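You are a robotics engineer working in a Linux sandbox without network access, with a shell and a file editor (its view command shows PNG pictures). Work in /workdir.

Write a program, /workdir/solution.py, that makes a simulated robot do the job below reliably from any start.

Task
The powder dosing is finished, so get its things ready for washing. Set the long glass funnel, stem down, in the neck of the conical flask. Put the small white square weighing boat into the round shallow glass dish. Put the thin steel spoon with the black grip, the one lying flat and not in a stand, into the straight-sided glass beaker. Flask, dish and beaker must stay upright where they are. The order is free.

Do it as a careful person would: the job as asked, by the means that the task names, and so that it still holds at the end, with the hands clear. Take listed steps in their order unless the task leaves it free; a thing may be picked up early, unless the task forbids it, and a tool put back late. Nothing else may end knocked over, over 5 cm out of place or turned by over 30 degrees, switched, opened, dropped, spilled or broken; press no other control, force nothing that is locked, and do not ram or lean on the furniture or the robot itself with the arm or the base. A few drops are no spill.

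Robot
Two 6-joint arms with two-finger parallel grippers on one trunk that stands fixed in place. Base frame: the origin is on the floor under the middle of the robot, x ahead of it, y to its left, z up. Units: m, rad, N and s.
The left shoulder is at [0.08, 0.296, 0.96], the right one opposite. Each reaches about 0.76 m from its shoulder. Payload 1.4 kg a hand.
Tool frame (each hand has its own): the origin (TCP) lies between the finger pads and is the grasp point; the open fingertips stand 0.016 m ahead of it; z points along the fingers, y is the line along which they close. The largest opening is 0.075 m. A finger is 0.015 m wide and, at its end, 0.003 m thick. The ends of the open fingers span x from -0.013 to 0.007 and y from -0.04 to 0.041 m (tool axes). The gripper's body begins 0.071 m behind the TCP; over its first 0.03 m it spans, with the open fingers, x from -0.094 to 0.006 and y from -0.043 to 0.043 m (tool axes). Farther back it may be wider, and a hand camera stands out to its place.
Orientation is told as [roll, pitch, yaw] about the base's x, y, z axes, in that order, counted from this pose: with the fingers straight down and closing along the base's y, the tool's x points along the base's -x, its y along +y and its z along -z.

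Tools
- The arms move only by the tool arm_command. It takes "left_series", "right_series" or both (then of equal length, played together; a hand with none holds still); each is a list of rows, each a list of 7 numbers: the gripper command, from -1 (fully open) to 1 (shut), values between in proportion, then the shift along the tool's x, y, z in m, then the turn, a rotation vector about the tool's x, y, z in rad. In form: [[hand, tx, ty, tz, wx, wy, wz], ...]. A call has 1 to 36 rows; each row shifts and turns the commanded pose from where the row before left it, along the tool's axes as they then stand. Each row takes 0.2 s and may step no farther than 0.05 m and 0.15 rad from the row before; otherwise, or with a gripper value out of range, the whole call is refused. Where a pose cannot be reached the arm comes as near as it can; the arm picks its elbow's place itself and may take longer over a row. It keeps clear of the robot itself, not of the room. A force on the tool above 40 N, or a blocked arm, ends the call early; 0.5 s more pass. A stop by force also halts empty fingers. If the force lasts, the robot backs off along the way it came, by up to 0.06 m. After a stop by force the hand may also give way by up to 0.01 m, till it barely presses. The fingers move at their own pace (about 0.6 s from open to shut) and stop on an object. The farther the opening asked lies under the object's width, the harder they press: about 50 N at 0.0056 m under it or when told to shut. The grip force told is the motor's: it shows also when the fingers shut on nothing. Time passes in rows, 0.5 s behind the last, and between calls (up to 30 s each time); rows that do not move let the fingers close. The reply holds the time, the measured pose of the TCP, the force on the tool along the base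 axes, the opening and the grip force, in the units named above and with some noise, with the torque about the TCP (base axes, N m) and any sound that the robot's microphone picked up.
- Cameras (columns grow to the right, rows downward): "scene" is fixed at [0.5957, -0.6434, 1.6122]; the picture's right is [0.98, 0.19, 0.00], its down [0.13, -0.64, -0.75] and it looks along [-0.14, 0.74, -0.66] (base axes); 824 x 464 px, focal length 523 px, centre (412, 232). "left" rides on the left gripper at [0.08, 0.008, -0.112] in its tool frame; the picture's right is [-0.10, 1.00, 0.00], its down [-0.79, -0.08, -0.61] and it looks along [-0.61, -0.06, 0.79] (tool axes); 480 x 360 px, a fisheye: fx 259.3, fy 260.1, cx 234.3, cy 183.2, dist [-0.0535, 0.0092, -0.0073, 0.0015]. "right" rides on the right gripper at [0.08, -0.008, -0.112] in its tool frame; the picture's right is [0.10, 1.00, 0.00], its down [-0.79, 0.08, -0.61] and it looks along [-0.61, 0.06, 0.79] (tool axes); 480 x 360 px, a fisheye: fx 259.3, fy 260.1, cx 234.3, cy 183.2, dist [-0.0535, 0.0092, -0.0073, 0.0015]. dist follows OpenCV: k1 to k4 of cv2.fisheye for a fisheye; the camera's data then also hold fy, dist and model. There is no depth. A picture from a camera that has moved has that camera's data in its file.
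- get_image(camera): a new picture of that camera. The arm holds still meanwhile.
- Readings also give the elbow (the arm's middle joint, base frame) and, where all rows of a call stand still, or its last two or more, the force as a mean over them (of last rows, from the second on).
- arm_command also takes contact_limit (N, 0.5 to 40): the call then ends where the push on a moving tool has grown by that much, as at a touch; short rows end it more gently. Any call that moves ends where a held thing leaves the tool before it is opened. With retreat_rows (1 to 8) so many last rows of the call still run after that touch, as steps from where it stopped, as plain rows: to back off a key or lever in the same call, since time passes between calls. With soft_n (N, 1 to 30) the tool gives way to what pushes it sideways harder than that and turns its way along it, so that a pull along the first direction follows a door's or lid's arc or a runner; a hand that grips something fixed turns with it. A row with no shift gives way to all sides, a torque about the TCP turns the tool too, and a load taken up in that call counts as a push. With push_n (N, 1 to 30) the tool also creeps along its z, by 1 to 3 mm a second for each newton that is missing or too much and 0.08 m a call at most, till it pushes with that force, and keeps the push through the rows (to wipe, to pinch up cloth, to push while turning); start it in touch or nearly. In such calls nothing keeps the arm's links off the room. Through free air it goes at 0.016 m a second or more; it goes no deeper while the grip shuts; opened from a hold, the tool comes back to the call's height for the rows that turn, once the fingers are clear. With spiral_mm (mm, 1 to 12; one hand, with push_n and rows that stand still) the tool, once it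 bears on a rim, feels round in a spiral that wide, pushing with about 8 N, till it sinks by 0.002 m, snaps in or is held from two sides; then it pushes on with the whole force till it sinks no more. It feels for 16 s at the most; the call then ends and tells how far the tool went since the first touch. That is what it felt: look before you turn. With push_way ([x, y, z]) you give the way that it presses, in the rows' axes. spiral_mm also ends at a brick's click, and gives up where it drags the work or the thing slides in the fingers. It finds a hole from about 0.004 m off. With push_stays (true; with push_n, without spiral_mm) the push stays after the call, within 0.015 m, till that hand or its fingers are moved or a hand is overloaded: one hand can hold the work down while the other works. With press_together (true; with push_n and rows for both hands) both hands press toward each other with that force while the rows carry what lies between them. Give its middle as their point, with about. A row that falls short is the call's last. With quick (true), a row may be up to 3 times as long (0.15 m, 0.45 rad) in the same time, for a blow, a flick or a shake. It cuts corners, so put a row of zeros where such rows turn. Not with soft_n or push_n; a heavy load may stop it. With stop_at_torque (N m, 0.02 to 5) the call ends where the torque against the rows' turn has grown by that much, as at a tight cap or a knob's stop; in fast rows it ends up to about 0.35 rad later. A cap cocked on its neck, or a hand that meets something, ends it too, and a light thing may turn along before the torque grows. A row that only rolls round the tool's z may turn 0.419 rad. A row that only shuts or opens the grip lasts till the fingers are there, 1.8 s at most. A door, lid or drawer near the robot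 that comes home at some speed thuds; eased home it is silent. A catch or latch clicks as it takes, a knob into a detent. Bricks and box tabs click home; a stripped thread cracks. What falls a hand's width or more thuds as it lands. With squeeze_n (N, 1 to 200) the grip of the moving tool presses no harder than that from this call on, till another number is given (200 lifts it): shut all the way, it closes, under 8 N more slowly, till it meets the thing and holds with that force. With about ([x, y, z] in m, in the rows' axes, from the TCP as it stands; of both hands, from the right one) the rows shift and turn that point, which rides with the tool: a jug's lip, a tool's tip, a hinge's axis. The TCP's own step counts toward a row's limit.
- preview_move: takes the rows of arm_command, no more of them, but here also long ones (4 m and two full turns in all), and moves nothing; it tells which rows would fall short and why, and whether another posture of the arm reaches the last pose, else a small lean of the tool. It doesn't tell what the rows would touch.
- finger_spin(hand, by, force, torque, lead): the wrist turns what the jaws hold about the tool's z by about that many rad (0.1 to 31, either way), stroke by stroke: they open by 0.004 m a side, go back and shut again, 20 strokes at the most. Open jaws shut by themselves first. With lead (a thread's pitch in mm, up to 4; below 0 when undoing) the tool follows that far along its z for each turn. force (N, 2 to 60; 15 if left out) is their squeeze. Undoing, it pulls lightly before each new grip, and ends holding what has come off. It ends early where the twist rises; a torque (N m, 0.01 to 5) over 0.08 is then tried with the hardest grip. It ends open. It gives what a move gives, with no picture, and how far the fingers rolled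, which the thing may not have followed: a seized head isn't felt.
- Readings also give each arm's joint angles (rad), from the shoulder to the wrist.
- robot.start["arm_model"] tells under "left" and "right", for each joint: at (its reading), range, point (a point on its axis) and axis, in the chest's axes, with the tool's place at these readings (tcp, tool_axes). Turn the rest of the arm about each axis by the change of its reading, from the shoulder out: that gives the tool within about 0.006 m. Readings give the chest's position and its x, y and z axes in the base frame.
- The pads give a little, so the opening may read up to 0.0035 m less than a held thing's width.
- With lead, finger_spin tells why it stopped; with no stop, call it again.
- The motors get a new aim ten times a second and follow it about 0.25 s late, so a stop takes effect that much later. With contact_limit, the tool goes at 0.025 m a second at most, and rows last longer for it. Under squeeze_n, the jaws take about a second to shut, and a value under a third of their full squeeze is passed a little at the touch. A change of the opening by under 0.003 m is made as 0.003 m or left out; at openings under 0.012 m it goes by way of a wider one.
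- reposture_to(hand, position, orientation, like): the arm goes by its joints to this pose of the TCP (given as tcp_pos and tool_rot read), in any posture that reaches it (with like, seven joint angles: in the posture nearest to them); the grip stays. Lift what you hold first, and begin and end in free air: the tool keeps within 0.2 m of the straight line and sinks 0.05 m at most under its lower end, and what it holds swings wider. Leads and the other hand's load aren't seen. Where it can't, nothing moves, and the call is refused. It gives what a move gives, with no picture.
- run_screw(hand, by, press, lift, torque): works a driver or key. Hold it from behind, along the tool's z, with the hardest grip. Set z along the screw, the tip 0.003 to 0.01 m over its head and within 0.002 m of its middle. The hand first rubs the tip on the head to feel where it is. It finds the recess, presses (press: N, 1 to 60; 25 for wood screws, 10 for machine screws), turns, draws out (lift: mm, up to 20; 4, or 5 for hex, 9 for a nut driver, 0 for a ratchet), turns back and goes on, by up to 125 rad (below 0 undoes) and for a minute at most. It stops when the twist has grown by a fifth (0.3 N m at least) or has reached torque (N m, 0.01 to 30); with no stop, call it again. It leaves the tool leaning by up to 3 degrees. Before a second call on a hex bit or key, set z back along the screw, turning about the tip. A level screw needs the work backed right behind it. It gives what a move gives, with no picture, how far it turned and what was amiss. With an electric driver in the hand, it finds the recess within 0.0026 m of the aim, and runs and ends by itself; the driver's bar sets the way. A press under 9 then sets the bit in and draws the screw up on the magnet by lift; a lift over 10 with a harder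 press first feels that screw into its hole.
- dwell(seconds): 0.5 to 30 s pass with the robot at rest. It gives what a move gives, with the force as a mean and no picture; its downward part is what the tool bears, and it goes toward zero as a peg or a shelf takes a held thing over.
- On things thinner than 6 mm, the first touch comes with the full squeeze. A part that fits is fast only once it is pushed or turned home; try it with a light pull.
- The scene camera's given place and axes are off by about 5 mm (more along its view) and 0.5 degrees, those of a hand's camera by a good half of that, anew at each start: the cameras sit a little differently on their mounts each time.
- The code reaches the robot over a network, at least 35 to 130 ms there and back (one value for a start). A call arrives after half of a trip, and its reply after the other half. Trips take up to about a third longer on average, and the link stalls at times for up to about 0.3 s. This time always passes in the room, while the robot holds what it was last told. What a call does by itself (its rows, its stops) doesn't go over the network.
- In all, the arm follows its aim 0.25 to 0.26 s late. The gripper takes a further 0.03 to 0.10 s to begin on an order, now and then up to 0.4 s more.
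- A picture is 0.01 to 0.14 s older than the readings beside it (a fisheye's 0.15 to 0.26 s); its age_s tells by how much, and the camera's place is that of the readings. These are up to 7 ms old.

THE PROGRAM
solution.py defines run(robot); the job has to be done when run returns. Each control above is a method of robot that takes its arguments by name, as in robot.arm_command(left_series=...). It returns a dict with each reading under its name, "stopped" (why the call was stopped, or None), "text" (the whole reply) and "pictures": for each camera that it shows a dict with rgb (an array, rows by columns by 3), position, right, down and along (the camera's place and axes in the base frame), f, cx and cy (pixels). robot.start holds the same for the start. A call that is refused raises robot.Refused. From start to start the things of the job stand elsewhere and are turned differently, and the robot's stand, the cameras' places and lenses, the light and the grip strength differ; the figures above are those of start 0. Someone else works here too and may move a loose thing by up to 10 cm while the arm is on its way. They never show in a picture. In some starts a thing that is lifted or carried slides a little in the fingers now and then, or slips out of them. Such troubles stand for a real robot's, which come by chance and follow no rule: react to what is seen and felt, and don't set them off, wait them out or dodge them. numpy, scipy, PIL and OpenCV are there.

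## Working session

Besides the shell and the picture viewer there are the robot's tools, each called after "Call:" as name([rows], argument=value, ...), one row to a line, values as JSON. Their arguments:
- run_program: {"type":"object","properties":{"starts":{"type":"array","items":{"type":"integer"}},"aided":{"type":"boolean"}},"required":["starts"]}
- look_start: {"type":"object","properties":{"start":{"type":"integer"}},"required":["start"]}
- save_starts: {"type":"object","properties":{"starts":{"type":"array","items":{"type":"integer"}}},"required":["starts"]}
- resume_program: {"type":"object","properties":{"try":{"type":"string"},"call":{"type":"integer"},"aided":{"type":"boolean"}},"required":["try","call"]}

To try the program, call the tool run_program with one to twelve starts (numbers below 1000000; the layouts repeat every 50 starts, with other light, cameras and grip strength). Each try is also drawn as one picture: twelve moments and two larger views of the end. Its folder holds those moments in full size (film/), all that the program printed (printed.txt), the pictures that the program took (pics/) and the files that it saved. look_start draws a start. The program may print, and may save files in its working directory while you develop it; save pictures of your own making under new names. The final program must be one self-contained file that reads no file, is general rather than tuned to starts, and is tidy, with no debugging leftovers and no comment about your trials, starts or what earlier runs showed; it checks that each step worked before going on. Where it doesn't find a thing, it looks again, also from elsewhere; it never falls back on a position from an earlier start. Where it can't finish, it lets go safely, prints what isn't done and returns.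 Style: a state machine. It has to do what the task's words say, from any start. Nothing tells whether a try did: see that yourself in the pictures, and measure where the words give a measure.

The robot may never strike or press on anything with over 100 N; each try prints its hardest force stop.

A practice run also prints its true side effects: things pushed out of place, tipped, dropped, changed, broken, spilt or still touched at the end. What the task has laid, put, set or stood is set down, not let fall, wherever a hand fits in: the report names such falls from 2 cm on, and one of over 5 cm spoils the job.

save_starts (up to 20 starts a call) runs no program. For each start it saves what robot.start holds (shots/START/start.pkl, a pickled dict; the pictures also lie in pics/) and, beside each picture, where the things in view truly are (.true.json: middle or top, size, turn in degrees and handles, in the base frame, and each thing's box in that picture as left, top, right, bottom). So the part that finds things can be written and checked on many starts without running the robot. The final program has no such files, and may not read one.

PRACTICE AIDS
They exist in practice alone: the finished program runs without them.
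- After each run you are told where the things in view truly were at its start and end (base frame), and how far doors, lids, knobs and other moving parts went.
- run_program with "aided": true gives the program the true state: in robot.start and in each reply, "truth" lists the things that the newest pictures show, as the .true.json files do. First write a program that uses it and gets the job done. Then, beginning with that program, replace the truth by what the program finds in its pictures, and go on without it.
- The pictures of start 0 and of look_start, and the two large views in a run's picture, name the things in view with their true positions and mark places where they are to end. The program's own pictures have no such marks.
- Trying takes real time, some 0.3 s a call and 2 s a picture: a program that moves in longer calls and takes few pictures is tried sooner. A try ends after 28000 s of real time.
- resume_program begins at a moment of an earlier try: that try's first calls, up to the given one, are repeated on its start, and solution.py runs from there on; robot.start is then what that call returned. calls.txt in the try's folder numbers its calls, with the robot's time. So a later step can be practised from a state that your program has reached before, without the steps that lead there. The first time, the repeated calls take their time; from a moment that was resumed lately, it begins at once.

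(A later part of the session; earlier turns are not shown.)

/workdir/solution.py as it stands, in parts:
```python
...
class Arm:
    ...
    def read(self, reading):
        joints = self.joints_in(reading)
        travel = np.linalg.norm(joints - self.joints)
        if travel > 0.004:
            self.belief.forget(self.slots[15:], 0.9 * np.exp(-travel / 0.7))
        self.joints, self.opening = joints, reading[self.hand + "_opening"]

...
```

Call:
run_program(starts=[599,509,517,503,514], aided=false)

```text
start 599: the program ran to its end; ended at 216 s after 131 calls; force stops 0; side effects: none; picture: runs/060_start599/film.png
truly, at the start (base frame, m): glass funnel middle [0.495, 0.05, 0.934], turned 180.0 degrees; conical flask middle [0.623, -0.121, 0.982], turned 178.0 degrees; white weighing boat middle [0.496, 0.191, 0.915], turned 89.0 degrees; petri dish middle [0.656, 0.153, 0.917], turned 91.0 degrees; powder spoon middle [0.46, -0.15, 0.924], turned -179.0 degrees; lab beaker middle [0.535, -0.241, 0.957], turned -124.0 degrees; balance power key middle [0.677, 0.295, 0.959], slid to -0.0 (shut 0.0, open 0.002); balance front door middle [0.642, 0.47, 1.099], slid to 0.0 (shut 0.0, open 0.16)
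truly, at the end (base frame, m): glass funnel middle [0.623, -0.118, 1.032], turned 143.0 degrees; conical flask middle [0.623, -0.121, 0.982], turned 178.0 degrees; white weighing boat middle [0.658, 0.151, 0.919], turned 75.0 degrees; petri dish middle [0.656, 0.153, 0.917], turned 91.0 degrees; powder spoon middle [0.548, -0.314, 0.974], turned 142.0 degrees; lab beaker middle [0.54, -0.312, 0.957], turned -124.0 degrees; balance front door middle [0.642, 0.47, 1.099], slid to 0.0 (shut 0.0, open 0.16); acrylic cabinet door middle [0.708, -0.332, 1.163], turned to 0.0 degrees (shut 0.0, open 100.0)
truly, parts that move: balance power key slides from 0 (shut) to 2 (open) mm: -0 at the start, -0 to -0 on the way, -0 at the end; balance front door slides from 0 (shut) to 160 (open) mm: 0 at the start, 0 to 0 on the way, 0 at the end; acrylic cabinet door turns from 0 (shut) to 100 (open) degrees: 0 at the start, 0 to 0 on the way, 0 at the end; weighing pan slides from 0 (shut) to 3 (open) mm: 0 at the start, 0 to 0 on the way, 0 at the end; balance tare key slides from 0 (shut) to 2 (open) mm: -0 at the start, -0 to -0 on the way, -0 at the end; balance calibrate key slides from 0 (shut) to 2 (open) mm: -0 at the start, -0 to -0 on the way, -0 at the end; balance print key slides from 0 (shut) to 2 (open) mm: -0 at the start, -0 to -0 on the way, -0 at the end; lower acrylic tray slides from 0 (shut) to 170 (open) mm: 0 at the start, 0 to 0 on the way, 0 at the end
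The boat is in the dish.
The spoon is in the beaker.
The funnel is in the flask.

start 509: the program ran to its end; ended at 356 s after 186 calls; force stops 0; side effects: none; picture: runs/060_start509/film.png
truly, at the start (base frame, m): glass funnel middle [0.495, -0.05, 0.934], turned 180.0 degrees; conical flask middle [0.519, -0.162, 0.982], turned -112.0 degrees; white weighing boat middle [0.531, 0.244, 0.915], turned 82.0 degrees; petri dish middle [0.456, 0.059, 0.917], turned -176.0 degrees; powder spoon middle [0.46, -0.25, 0.924], turned -179.0 degrees; lab beaker middle [0.497, -0.342, 0.957], turned 35.0 degrees; balance front door middle [0.642, 0.37, 1.099], slid to 0.0 (shut 0.0, open 0.16); balance power key middle [0.677, 0.195, 0.959], slid to -0.0 (shut 0.0, open 0.002); analytical balance cord middle [0.578, 0.602, 0.919]; balance tare key middle [0.717, 0.195, 0.959], slid to -0.0 (shut 0.0, open 0.002); analytical balance middle [0.737, 0.342, 1.072], turned -90.0 degrees; glass vial middle [0.737, 0.378, 1.034], turned -90.0 degrees; weighing pan middle [0.737, 0.379, 0.998], slid to 0.0 (shut 0.0, open 0.003)
truly, at the end (base frame, m): glass funnel middle [0.518, -0.162, 1.029], turned 148.0 degrees; conical flask middle [0.52, -0.161, 0.982], turned -113.0 degrees; white weighing boat middle [0.458, 0.062, 0.919], turned 43.0 degrees; petri dish middle [0.456, 0.059, 0.917], turned -177.0 degrees; powder spoon middle [0.495, -0.342, 0.972], turned -178.0 degrees; lab beaker middle [0.497, -0.342, 0.957], turned 35.0 degrees; balance front door middle [0.642, 0.37, 1.099], slid to 0.0 (shut 0.0, open 0.16); balance power key middle [0.677, 0.195, 0.959], slid to -0.0 (shut 0.0, open 0.002); acrylic cabinet door middle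 [0.708, -0.432, 1.163], turned to 0.0 degrees (shut 0.0, open 100.0)
truly, parts that move: balance front door slides from 0 (shut) to 160 (open) mm: 0 at the start, 0 to 0 on the way, 0 at the end; balance power key slides from 0 (shut) to 2 (open) mm: -0 at the start, -0 to -0 on the way, -0 at the end; balance tare key slides from 0 (shut) to 2 (open) mm: -0 at the start, -0 to -0 on the way, -0 at the end; weighing pan slides from 0 (shut) to 3 (open) mm: 0 at the start, 0 to 0 on the way, 0 at the end; acrylic cabinet door turns from 0 (shut) to 100 (open) degrees: 0 at the start, 0 to 0 on the way, 0 at the end; balance print key slides from 0 (shut) to 2 (open) mm: -0 at the start, -0 to -0 on the way, -0 at the end; balance far door slides from 0 (shut) to 160 (open) mm: 0 at the start, 0 to 0 on the way, 0 at the end; balance calibrate key slides from 0 (shut) to 2 (open) mm: -0 at the start, -0 to -0 on the way, -0 at the end
Could not bring the thing over its vessel: the left arm stopped: stopped in row 9 (left hand): the held thing left the tool; the commanded pose is now the measured one
The boat is in the dish.
The spoon is in the beaker.
The funnel is in the flask.

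start 517: the program ran to its end; ended at 221 s after 129 calls; force stops 0; side effects: none; picture: runs/060_start517/film.png
truly, at the start (base frame, m): glass funnel middle [0.545, 0.0, 0.934], turned 180.0 degrees; conical flask middle [0.605, -0.117, 0.982], turned 107.0 degrees; white weighing boat middle [0.603, 0.264, 0.915], turned 63.0 degrees; petri dish middle [0.469, 0.116, 0.917], turned -176.0 degrees; powder spoon middle [0.51, -0.2, 0.924], turned -179.0 degrees; lab beaker middle [0.549, -0.329, 0.957], turned 34.0 degrees; balance power key middle [0.727, 0.245, 0.959], slid to -0.0 (shut 0.0, open 0.002)
truly, at the end (base frame, m): glass funnel middle [0.605, -0.121, 1.029], turned 172.0 degrees; conical flask middle [0.605, -0.117, 0.982], turned 107.0 degrees; white weighing boat middle [0.468, 0.116, 0.919], turned 66.0 degrees; petri dish middle [0.469, 0.116, 0.917], turned -176.0 degrees; powder spoon middle [0.548, -0.328, 0.972], turned 179.0 degrees; lab beaker middle [0.549, -0.329, 0.957], turned 34.0 degrees; balance front door middle [0.692, 0.42, 1.099], slid to 0.0 (shut 0.0, open 0.16)
truly, parts that move: balance power key slides from 0 (shut) to 2 (open) mm: -0 at the start, -0 to -0 on the way, -0 at the end; balance front door slides from 0 (shut) to 160 (open) mm: 0 at the start, 0 to 0 on the way, 0 at the end; weighing pan slides from 0 (shut) to 3 (open) mm: 0 at the start, 0 to 0 on the way, 0 at the end; balance far door slides from 0 (shut) to 160 (open) mm: 0 at the start, 0 to 0 on the way, 0 at the end; acrylic cabinet door turns from 0 (shut) to 100 (open) degrees: 0 at the start, 0 to 0 on the way, 0 at the end; lower acrylic tray slides from 0 (shut) to 170 (open) mm: 0 at the start, 0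 to 0 on the way, 0 at the end; middle acrylic tray slides from 0 (shut) to 170 (open) mm: 0 at the start, 0 to 0 on the way, 0 at the end; top acrylic tray slides from 0 (shut) to 170 (open) mm: 0 at the start, 0 to 0 on the way, 0 at the end
The boat is in the dish.
The spoon is in the beaker.
The funnel is in the flask.

start 503: the program ran to its end; ended at 227 s after 136 calls; force stops 0; side effects: none; picture: runs/060_start503/film.png
truly, at the start (base frame, m): glass funnel middle [0.495, 0.05, 0.934], turned 180.0 degrees; conical flask middle [0.5, -0.064, 0.982], turned -112.0 degrees; white weighing boat middle [0.529, 0.286, 0.915], turned 119.0 degrees; petri dish middle [0.635, 0.18, 0.917], turned -3.0 degrees; powder spoon middle [0.46, -0.15, 0.924], turned -179.0 degrees; lab beaker middle [0.637, -0.122, 0.957], turned 150.0 degrees; balance power key middle [0.677, 0.295, 0.959], slid to -0.0 (shut 0.0, open 0.002); balance front door middle [0.642, 0.47, 1.099], slid to 0.0 (shut 0.0, open 0.16)
truly, at the end (base frame, m): glass funnel middle [0.498, -0.069, 1.029], turned 128.0 degrees; conical flask middle [0.499, -0.068, 0.982], turned -111.0 degrees; white weighing boat middle [0.634, 0.179, 0.919], turned 78.0 degrees; petri dish middle [0.635, 0.18, 0.917], turned -3.0 degrees; powder spoon middle [0.63, -0.116, 0.972], turned -131.0 degrees; lab beaker middle [0.637, -0.122, 0.957], turned 150.0 degrees; balance front door middle [0.642, 0.47, 1.099], slid to 0.0 (shut 0.0, open 0.16); acrylic cabinet door middle [0.708, -0.332, 1.163], turned to 0.0 degrees (shut 0.0, open 100.0)
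truly, parts that move: balance power key slides from 0 (shut) to 2 (open) mm: -0 at the start, -0 to -0 on the way, -0 at the end; balance front door slides from 0 (shut) to 160 (open) mm: 0 at the start, 0 to 0 on the way, 0 at the end; acrylic cabinet door turns from 0 (shut) to 100 (open) degrees: 0 at the start, 0 to 0 on the way, 0 at the end; weighing pan slides from 0 (shut) to 3 (open) mm: 0 at the start, 0 to 0 on the way, 0 at the end; balance far door slides from 0 (shut) to 160 (open) mm: 0 at the start, 0 to 0 on the way, 0 at the end; balance tare key slides from 0 (shut) to 2 (open) mm: -0 at the start, -0 to -0 on the way, -0 at the end; balance calibrate key slides from 0 (shut) to 2 (open) mm: -0 at the start, -0 to -0 on the way, -0 at the end; balance print key slides from 0 (shut) to 2 (open) mm: -0 at the start, -0 to -0 on the way, -0 at the end
The boat is in the dish.
The spoon is in the beaker.
The funnel is in the flask.

start 514: the program ran to its end; ended at 211 s after 127 calls; force stops 0; side effects: none; picture: runs/060_start514/film.png
truly, at the start (base frame, m): glass funnel middle [0.495, 0.1, 0.934], turned 180.0 degrees; conical flask middle [0.711, -0.023, 0.982], turned -151.0 degrees; white weighing boat middle [0.399, 0.257, 0.915], turned 3.0 degrees; petri dish middle [0.549, 0.299, 0.917], turned -13.0 degrees; powder spoon middle [0.46, -0.1, 0.924], turned -179.0 degrees; lab beaker middle [0.589, -0.252, 0.957], turned 156.0 degrees; balance power key middle [0.677, 0.345, 0.959], slid to -0.0 (shut 0.0, open 0.002); balance front door middle [0.642, 0.52, 1.099], slid to 0.0 (shut 0.0, open 0.16); balance tare key middle [0.717, 0.345, 0.959], slid to -0.0 (shut 0.0, open 0.002)
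truly, at the end (base frame, m): glass funnel middle [0.711, -0.022, 1.029], turned 133.0 degrees; conical flask middle [0.712, -0.022, 0.982], turned -151.0 degrees; white weighing boat middle [0.551, 0.299, 0.919], turned 0.0 degrees; petri dish middle [0.549, 0.299, 0.917], turned -13.0 degrees; powder spoon middle [0.586, -0.254, 0.972], turned -148.0 degrees; lab beaker middle [0.589, -0.252, 0.957], turned 156.0 degrees; balance front door middle [0.642, 0.52, 1.099], slid to 0.0 (shut 0.0, open 0.16); acrylic cabinet door middle [0.708, -0.282, 1.163], turned to 0.0 degrees (shut 0.0, open 100.0); balance power key middle [0.677, 0.345, 0.959], slid to -0.0 (shut 0.0, open 0.002); balance tare key middle [0.717, 0.345, 0.959], slid to -0.0 (shut 0.0, open 0.002)
truly, parts that move: balance power key slides from 0 (shut) to 2 (open) mm: -0 at the start, -0 to -0 on the way, -0 at the end; balance front door slides from 0 (shut) to 160 (open) mm: 0 at the start, 0 to 0 on the way, 0 at the end; balance tare key slides from 0 (shut) to 2 (open) mm: -0 at the start, -0 to -0 on the way, -0 at the end; acrylic cabinet door turns from 0 (shut) to 100 (open) degrees: 0 at the start, 0 to 0 on the way, 0 at the end; balance calibrate key slides from 0 (shut) to 2 (open) mm: -0 at the start, -0 to -0 on the way, -0 at the end; balance print key slides from 0 (shut) to 2 (open) mm: -0 at the start, -0 to -0 on the way, -0 at the end; weighing pan slides from 0 (shut) to 3 (open) mm: 0 at the start, 0 to 0 on the way, 0 at the end; balance far door slides from 0 (shut) to 160 (open) mm: 0 at the start, 0 to 0 on the way, 0 at the end
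The boat is in the dish.
The spoon is in the beaker.
The funnel is in the flask.
```

Call:
run_program(starts=[522,528,533,541,544], aided=false)

```text
start 522: the program ran to its end; ended at 234 s after 135 calls; force stops 0; side effects: none; picture: runs/061_start522/film.png
truly, at the start (base frame, m): glass funnel middle [0.495, 0.0, 0.934], turned 180.0 degrees; conical flask middle [0.691, -0.086, 0.982], turned -25.0 degrees; white weighing boat middle [0.569, 0.313, 0.915], turned 166.0 degrees; petri dish middle [0.409, 0.106, 0.917], turned 96.0 degrees; powder spoon middle [0.46, -0.2, 0.924], turned -179.0 degrees; lab beaker middle [0.552, -0.288, 0.957], turned -112.0 degrees; balance front door middle [0.642, 0.42, 1.099], slid to 0.0 (shut 0.0, open 0.16); balance power key middle [0.677, 0.245, 0.959], slid to -0.0 (shut 0.0, open 0.002); balance tare key middle [0.717, 0.245, 0.959], slid to -0.0 (shut 0.0, open 0.002); analytical balance middle [0.737, 0.392, 1.072], turned -90.0 degrees
truly, at the end (base frame, m): glass funnel middle [0.689, -0.086, 1.029], turned 167.0 degrees; conical flask middle [0.689, -0.085, 0.982], turned -27.0 degrees; white weighing boat middle [0.408, 0.106, 0.919], turned 151.0 degrees; petri dish middle [0.409, 0.106, 0.917], turned 96.0 degrees; powder spoon middle [0.55, -0.285, 0.972], turned 144.0 degrees; lab beaker middle [0.551, -0.288, 0.957], turned -111.0 degrees; balance front door middle [0.642, 0.42, 1.099], slid to 0.0 (shut 0.0, open 0.16); acrylic cabinet door middle [0.708, -0.382, 1.163], turned to 0.0 degrees (shut 0.0, open 100.0)
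truly, parts that move: balance front door slides from 0 (shut) to 160 (open) mm: 0 at the start, 0 to 0 on the way, 0 at the end; balance power key slides from 0 (shut) to 2 (open) mm: -0 at the start, -0 to -0 on the way, -0 at the end; balance tare key slides from 0 (shut) to 2 (open) mm: -0 at the start, -0 to -0 on the way, -0 at the end; acrylic cabinet door turns from 0 (shut) to 100 (open) degrees: 0 at the start, 0 to 0 on the way, 0 at the end; weighing pan slides from 0 (shut) to 3 (open) mm: 0 at the start, 0 to 0 on the way, 0 at the end; balance far door slides from 0 (shut) to 160 (open) mm: 0 at the start, 0 to 0 on the way, 0 at the end; lower acrylic tray slides from 0 (shut) to 170 (open) mm: 0 at the start, 0 to 0 on the way, 0 at the end; balance calibrate key slides from 0 (shut) to 2 (open) mm: -0 at the start, -0 to -0 on the way, -0 at the end
The boat is in the dish.
The spoon is in the beaker.
The funnel is in the flask.

start 528: the program ran to its end; ended at 248 s after 150 calls; force stops 0; side effects: none; picture: runs/061_start528/film.png
truly, at the start (base frame, m): glass funnel middle [0.545, 0.0, 0.934], turned 180.0 degrees; conical flask middle [0.772, -0.08, 0.982], turned 171.0 degrees; white weighing boat middle [0.497, 0.276, 0.915], turned 132.0 degrees; petri dish middle [0.563, 0.154, 0.917], turned 167.0 degrees; powder spoon middle [0.51, -0.2, 0.924], turned -179.0 degrees; lab beaker middle [0.569, -0.323, 0.957], turned -43.0 degrees; balance power key middle [0.727, 0.245, 0.959], slid to -0.0 (shut 0.0, open 0.002)
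truly, at the end (base frame, m): glass funnel middle [0.772, -0.08, 1.029], turned 135.0 degrees; conical flask middle [0.772, -0.081, 0.982], turned 171.0 degrees; white weighing boat middle [0.564, 0.153, 0.919], turned 75.0 degrees; petri dish middle [0.563, 0.154, 0.917], turned 167.0 degrees; powder spoon middle [0.568, -0.323, 0.972], turned 167.0 degrees; lab beaker middle [0.569, -0.323, 0.957], turned -43.0 degrees; balance front door middle [0.692, 0.42, 1.099], slid to 0.0 (shut 0.0, open 0.16)
truly, parts that move: balance power key slides from 0 (shut) to 2 (open) mm: -0 at the start, -0 to -0 on the way, -0 at the end; balance front door slides from 0 (shut) to 160 (open) mm: 0 at the start, 0 to 0 on the way, 0 at the end; balance calibrate key slides from 0 (shut) to 2 (open) mm: -0 at the start, -0 to -0 on the way, -0 at the end; weighing pan slides from 0 (shut) to 3 (open) mm: 0 at the start, 0 to 0 on the way, 0 at the end; balance print key slides from 0 (shut) to 2 (open) mm: -0 at the start, -0 to -0 on the way, -0 at the end; balance far door slides from 0 (shut) to 160 (open) mm: 0 at the start, 0 to 0 on the way, 0 at the end; balance tare key slides from 0 (shut) to 2 (open) mm: -0 at the start, -0 to -0 on the way, -0 at the end; acrylic cabinet door turns from 0 (shut) to 100 (open) degrees: 0 at the start, 0 to 0 on the way, 0 at the end
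The boat is in the dish.
The spoon is in the beaker.
The funnel is in the flask.

start 533: the program ran to its end; ended at 326 s after 176 calls; force stops 0; side effects: none; picture: runs/061_start533/film.png
truly, at the start (base frame, m): glass funnel middle [0.495, 0.0, 0.934], turned 180.0 degrees; conical flask middle [0.724, -0.068, 0.982], turned -140.0 degrees; white weighing boat middle [0.574, 0.308, 0.915], turned -136.0 degrees; petri dish middle [0.421, 0.102, 0.917], turned 89.0 degrees; powder spoon middle [0.46, -0.2, 0.924], turned -179.0 degrees; lab beaker middle [0.518, -0.316, 0.957], turned 69.0 degrees; balance front door middle [0.642, 0.42, 1.099], slid to 0.0 (shut 0.0, open 0.16); balance power key middle [0.677, 0.245, 0.959], slid to -0.0 (shut 0.0, open 0.002); balance tare key middle [0.717, 0.245, 0.959], slid to -0.0 (shut 0.0, open 0.002); analytical balance middle [0.737, 0.392, 1.072], turned -90.0 degrees; glass vial middle [0.737, 0.428, 1.034], turned -90.0 degrees
truly, at the end (base frame, m): glass funnel middle [0.723, -0.068, 1.029], turned 130.0 degrees; conical flask middle [0.723, -0.067, 0.982], turned -140.0 degrees; white weighing boat middle [0.419, 0.102, 0.919], turned 152.0 degrees; petri dish middle [0.421, 0.102, 0.917], turned 89.0 degrees; powder spoon middle [0.517, -0.314, 0.972], turned 180.0 degrees; lab beaker middle [0.518, -0.316, 0.957], turned 69.0 degrees; balance front door middle [0.642, 0.42, 1.099], slid to 0.0 (shut 0.0, open 0.16); balance power key middle [0.677, 0.245, 0.959], slid to -0.0 (shut 0.0, open 0.002); acrylic cabinet door middle [0.708, -0.382, 1.163], turned to 0.0 degrees (shut 0.0, open 100.0); balance tare key middle [0.717, 0.245, 0.959], slid to -0.0 (shut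 0.0, open 0.002)
truly, parts that move: balance front door slides from 0 (shut) to 160 (open) mm: 0 at the start, 0 to 0 on the way, 0 at the end; balance power key slides from 0 (shut) to 2 (open) mm: -0 at the start, -0 to -0 on the way, -0 at the end; balance tare key slides from 0 (shut) to 2 (open) mm: -0 at the start, -0 to -0 on the way, -0 at the end; acrylic cabinet door turns from 0 (shut) to 100 (open) degrees: 0 at the start, 0 to 0 on the way, 0 at the end; balance calibrate key slides from 0 (shut) to 2 (open) mm: -0 at the start, -0 to -0 on the way, -0 at the end; weighing pan slides from 0 (shut) to 3 (open) mm: 0 at the start, 0 to 0 on the way, 0 at the end; balance print key slides from 0 (shut) to 2 (open) mm: -0 at the start, -0 to -0 on the way, -0 at the end; balance far door slides from 0 (shut) to 160 (open) mm: 0 at the start, 0 to 0 on the way, 0 at the end
Could not line the thing up with the vessel's mouth: the spoon does not show
Could not lift the thing: the right arm stopped: stopped in row 7 (right hand): the held thing left the tool; the commanded pose is now the measured one
The boat is in the dish.
The spoon is in the beaker.
The funnel is in the flask.

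start 541: the program ran to its end; ended at 286 s after 157 calls; force stops 0; side effects: none; picture: runs/061_start541/film.png
truly, at the start (base frame, m): glass funnel middle [0.495, 0.05, 0.934], turned 180.0 degrees; conical flask middle [0.614, -0.188, 0.982], turned 10.0 degrees; white weighing boat middle [0.489, 0.387, 0.915], turned -82.0 degrees; petri dish middle [0.555, 0.221, 0.917], turned 136.0 degrees; powder spoon middle [0.46, -0.15, 0.924], turned -179.0 degrees; lab beaker middle [0.5, -0.281, 0.957], turned 133.0 degrees; balance power key middle [0.677, 0.295, 0.959], slid to -0.0 (shut 0.0, open 0.002); balance front door middle [0.642, 0.47, 1.099], slid to 0.0 (shut 0.0, open 0.16); balance tare key middle [0.717, 0.295, 0.959], slid to -0.0 (shut 0.0, open 0.002)
truly, at the end (base frame, m): glass funnel middle [0.64, -0.137, 1.029], turned 128.0 degrees; conical flask middle [0.644, -0.142, 0.982], turned 12.0 degrees; white weighing boat middle [0.555, 0.22, 0.919], turned -99.0 degrees; petri dish middle [0.555, 0.221, 0.917], turned 136.0 degrees; powder spoon middle [0.496, -0.279, 0.972], turned -175.0 degrees; lab beaker middle [0.499, -0.281, 0.957], turned 133.0 degrees; balance front door middle [0.642, 0.47, 1.099], slid to 0.0 (shut 0.0, open 0.16); acrylic cabinet door middle [0.708, -0.332, 1.163], turned to -0.0 degrees (shut 0.0, open 100.0); balance power key middle [0.677, 0.295, 0.959], slid to -0.0 (shut 0.0, open 0.002); balance tare key middle [0.717, 0.295, 0.959], slid to -0.0 (shut 0.0, open 0.002)
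truly, parts that move: balance power key slides from 0 (shut) to 2 (open) mm: -0 at the start, -0 to -0 on the way, -0 at the end; balance front door slides from 0 (shut) to 160 (open) mm: 0 at the start, 0 to 0 on the way, 0 at the end; balance tare key slides from 0 (shut) to 2 (open) mm: -0 at the start, -0 to -0 on the way, -0 at the end; acrylic cabinet door turns from 0 (shut) to 100 (open) degrees: 0 at the start, 0 to 0 on the way, -0 at the end; weighing pan slides from 0 (shut) to 3 (open) mm: 0 at the start, 0 to 0 on the way, 0 at the end; balance calibrate key slides from 0 (shut) to 2 (open) mm: -0 at the start, -0 to -0 on the way, -0 at the end; balance print key slides from 0 (shut) to 2 (open) mm: -0 at the start, -0 to -0 on the way, -0 at the end; lower acrylic tray slides from 0 (shut) to 170 (open) mm: 0 at the start, 0 to 0 on the way, 0 at the end
Could not lift the thing: the right arm stopped: stopped in row 6 (right hand): the held thing left the tool; the commanded pose is now the measured one
The boat is in the dish.
The spoon is in the beaker.
The funnel is in the flask.

start 544: the program ran to its end; ended at 215 s after 128 calls; force stops 0; side effects: none; picture: runs/061_start544/film.png
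truly, at the start (base frame, m): glass funnel middle [0.495, 0.05, 0.934], turned 180.0 degrees; conical flask middle [0.689, -0.013, 0.982], turned 22.0 degrees; white weighing boat middle [0.479, 0.428, 0.915], turned -25.0 degrees; petri dish middle [0.483, 0.265, 0.917], turned -130.0 degrees; powder spoon middle [0.46, -0.15, 0.924], turned -179.0 degrees; lab beaker middle [0.595, -0.163, 0.957], turned -17.0 degrees; balance power key middle [0.677, 0.295, 0.959], slid to -0.0 (shut 0.0, open 0.002); balance front door middle [0.642, 0.47, 1.099], slid to 0.0 (shut 0.0, open 0.16); balance tare key middle [0.717, 0.295, 0.959], slid to -0.0 (shut 0.0, open 0.002)
truly, at the end (base frame, m): glass funnel middle [0.69, -0.018, 1.032], turned 153.0 degrees; conical flask middle [0.689, -0.012, 0.982], turned 22.0 degrees; white weighing boat middle [0.484, 0.265, 0.919], turned -5.0 degrees; petri dish middle [0.483, 0.265, 0.917], turned -130.0 degrees; powder spoon middle [0.595, -0.164, 0.972], turned -167.0 degrees; lab beaker middle [0.595, -0.163, 0.957], turned -17.0 degrees; balance front door middle [0.642, 0.47, 1.099], slid to 0.0 (shut 0.0, open 0.16); acrylic cabinet door middle [0.708, -0.332, 1.163], turned to 0.0 degrees (shut 0.0, open 100.0); balance power key middle [0.677, 0.295, 0.959], slid to -0.0 (shut 0.0, open 0.002); balance tare key middle [0.717, 0.295, 0.959], slid to -0.0 (shut 0.0, open 0.002)
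truly, parts that move: balance power key slides from 0 (shut) to 2 (open) mm: -0 at the start, -0 to -0 on the way, -0 at the end; balance front door slides from 0 (shut) to 160 (open) mm: 0 at the start, 0 to 0 on the way, 0 at the end; balance tare key slides from 0 (shut) to 2 (open) mm: -0 at the start, -0 to -0 on the way, -0 at the end; acrylic cabinet door turns from 0 (shut) to 100 (open) degrees: 0 at the start, 0 to 0 on the way, 0 at the end; weighing pan slides from 0 (shut) to 3 (open) mm: 0 at the start, 0 to 0 on the way, 0 at the end; balance calibrate key slides from 0 (shut) to 2 (open) mm: -0 at the start, -0 to -0 on the way, -0 at the end; balance print key slides from 0 (shut) to 2 (open) mm: -0 at the start, -0 to -0 on the way, -0 at the end; balance far door slides from 0 (shut) to 160 (open) mm: 0 at the start, 0 to 0 on the way, 0 at the end
The boat is in the dish.
The spoon is in the beaker.
The funnel is in the flask.
```

```bash
cd /workdir && md5sum solution.py solution_final_v4.py && wc -l solution.py && python -c "import ast;ast.parse(open('solution.py').read());print('ok')" && grep -nE "open\(|pickle|truth|imwrite|np\.load|np\.save" solution.py; ls runs | tail -12
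```

```text
35dfac2025b5fbd5c80a357b3841bb7e  solution.py
35dfac2025b5fbd5c80a357b3841bb7e  solution_final_v4.py
1756 solution.py
ok
058_start549
059_start549
060_start503
060_start509
060_start514
060_start517
060_start599
061_start522
061_start528
061_start533
061_start541
061_start544
```

View /workdir/runs/060_start599/film.png

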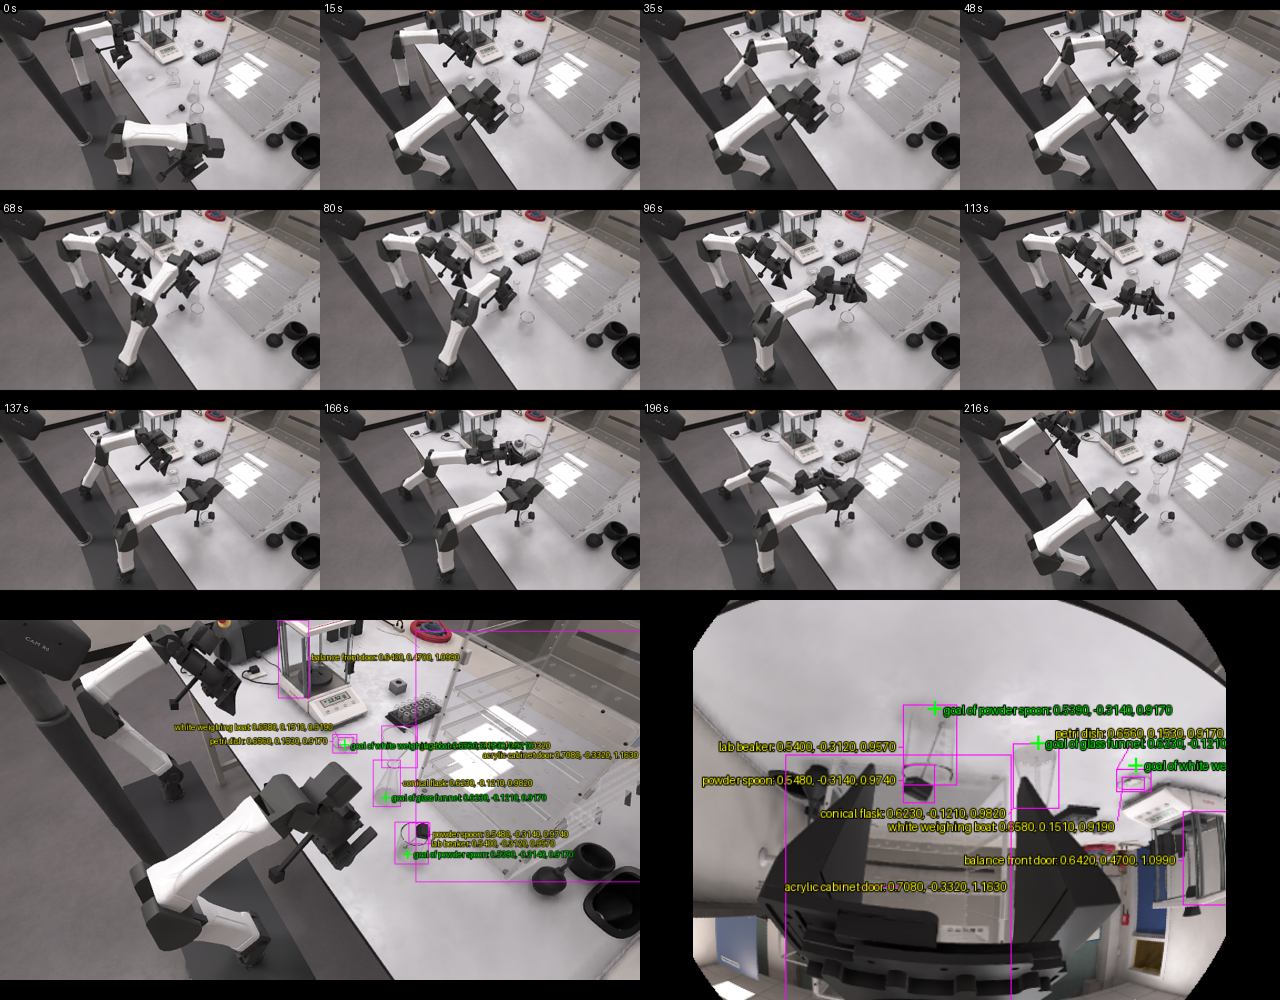

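View /workdir/runs/061_start541/film.png

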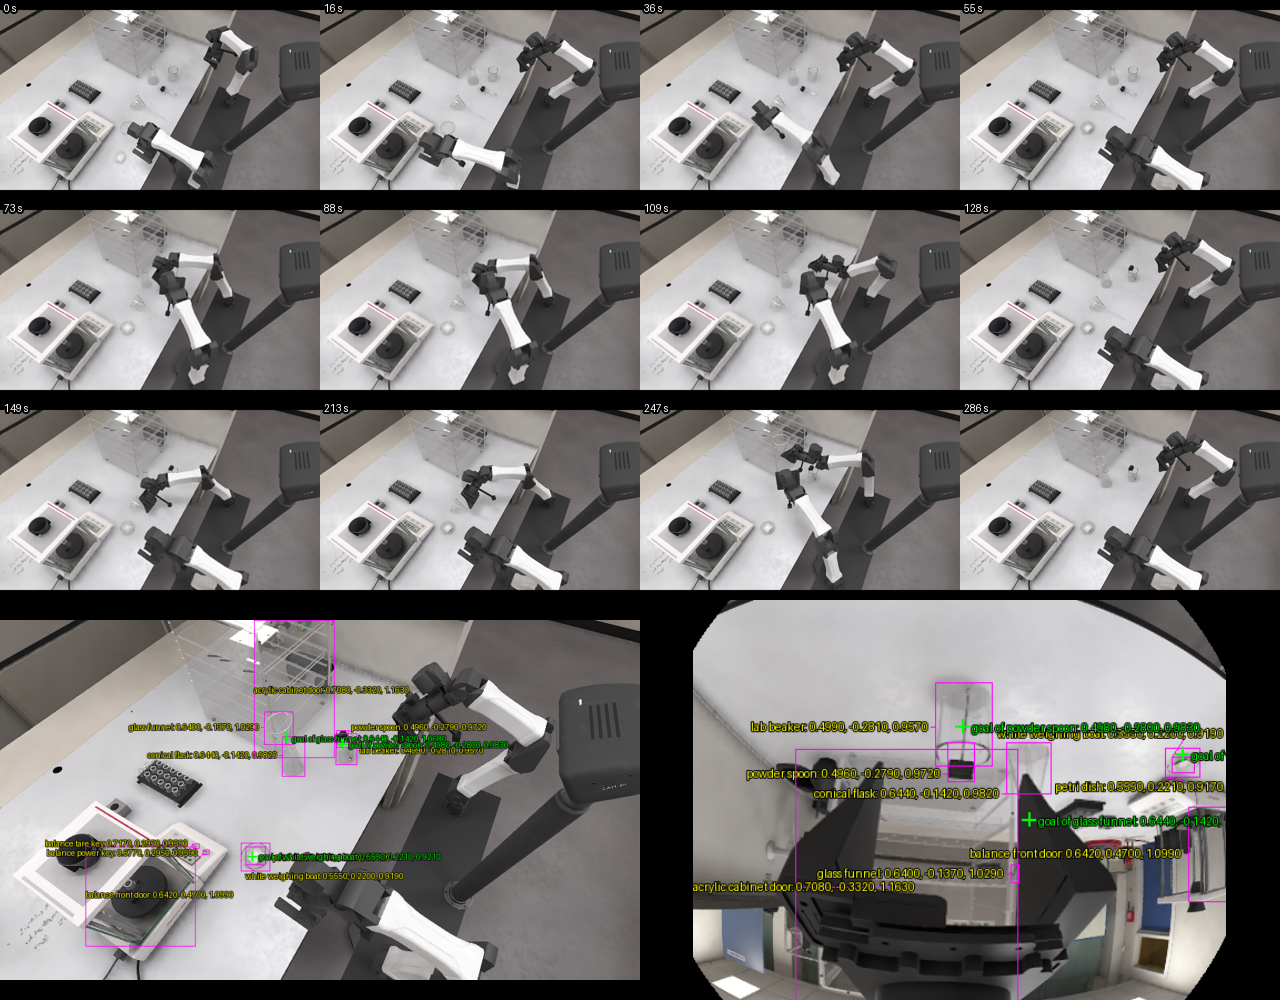

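```bash
cd /workdir && for d in runs/060_start* runs/061_start*; do echo "== $d"; cat $d/printed.txt | cut -c1-200; done; ls runs/061_start541
```

```text
== runs/060_start503
The boat is in the dish.
The spoon is in the beaker.
The funnel is in the flask.
== runs/060_start509
Could not bring the thing over its vessel: the left arm stopped: stopped in row 9 (left hand): the held thing left the tool; the commanded pose is now the measured one
The boat is in the dish.
The spoon is in the beaker.
The funnel is in the flask.
== runs/060_start514
The boat is in the dish.
The spoon is in the beaker.
The funnel is in the flask.
== runs/060_start517
The boat is in the dish.
The spoon is in the beaker.
The funnel is in the flask.
== runs/060_start599
The boat is in the dish.
The spoon is in the beaker.
The funnel is in the flask.
== runs/061_start522
The boat is in the dish.
The spoon is in the beaker.
The funnel is in the flask.
== runs/061_start528
The boat is in the dish.
The spoon is in the beaker.
The funnel is in the flask.
== runs/061_start533
Could not line the thing up with the vessel's mouth: the spoon does not show
Could not lift the thing: the right arm stopped: stopped in row 7 (right hand): the held thing left the tool; the commanded pose is now the measured one
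The boat is in the dish.
The spoon is in the beaker.
The funnel is in the flask.
== runs/061_start541
Could not lift the thing: the right arm stopped: stopped in row 6 (right hand): the held thing left the tool; the commanded pose is now the measured one
The boat is in the dish.
The spoon is in the beaker.
The funnel is in the flask.
== runs/061_start544
The boat is in the dish.
The spoon is in the beaker.
The funnel is in the flask.
calls.txt
film
film.png
pics
printed.txt
solution.py
```

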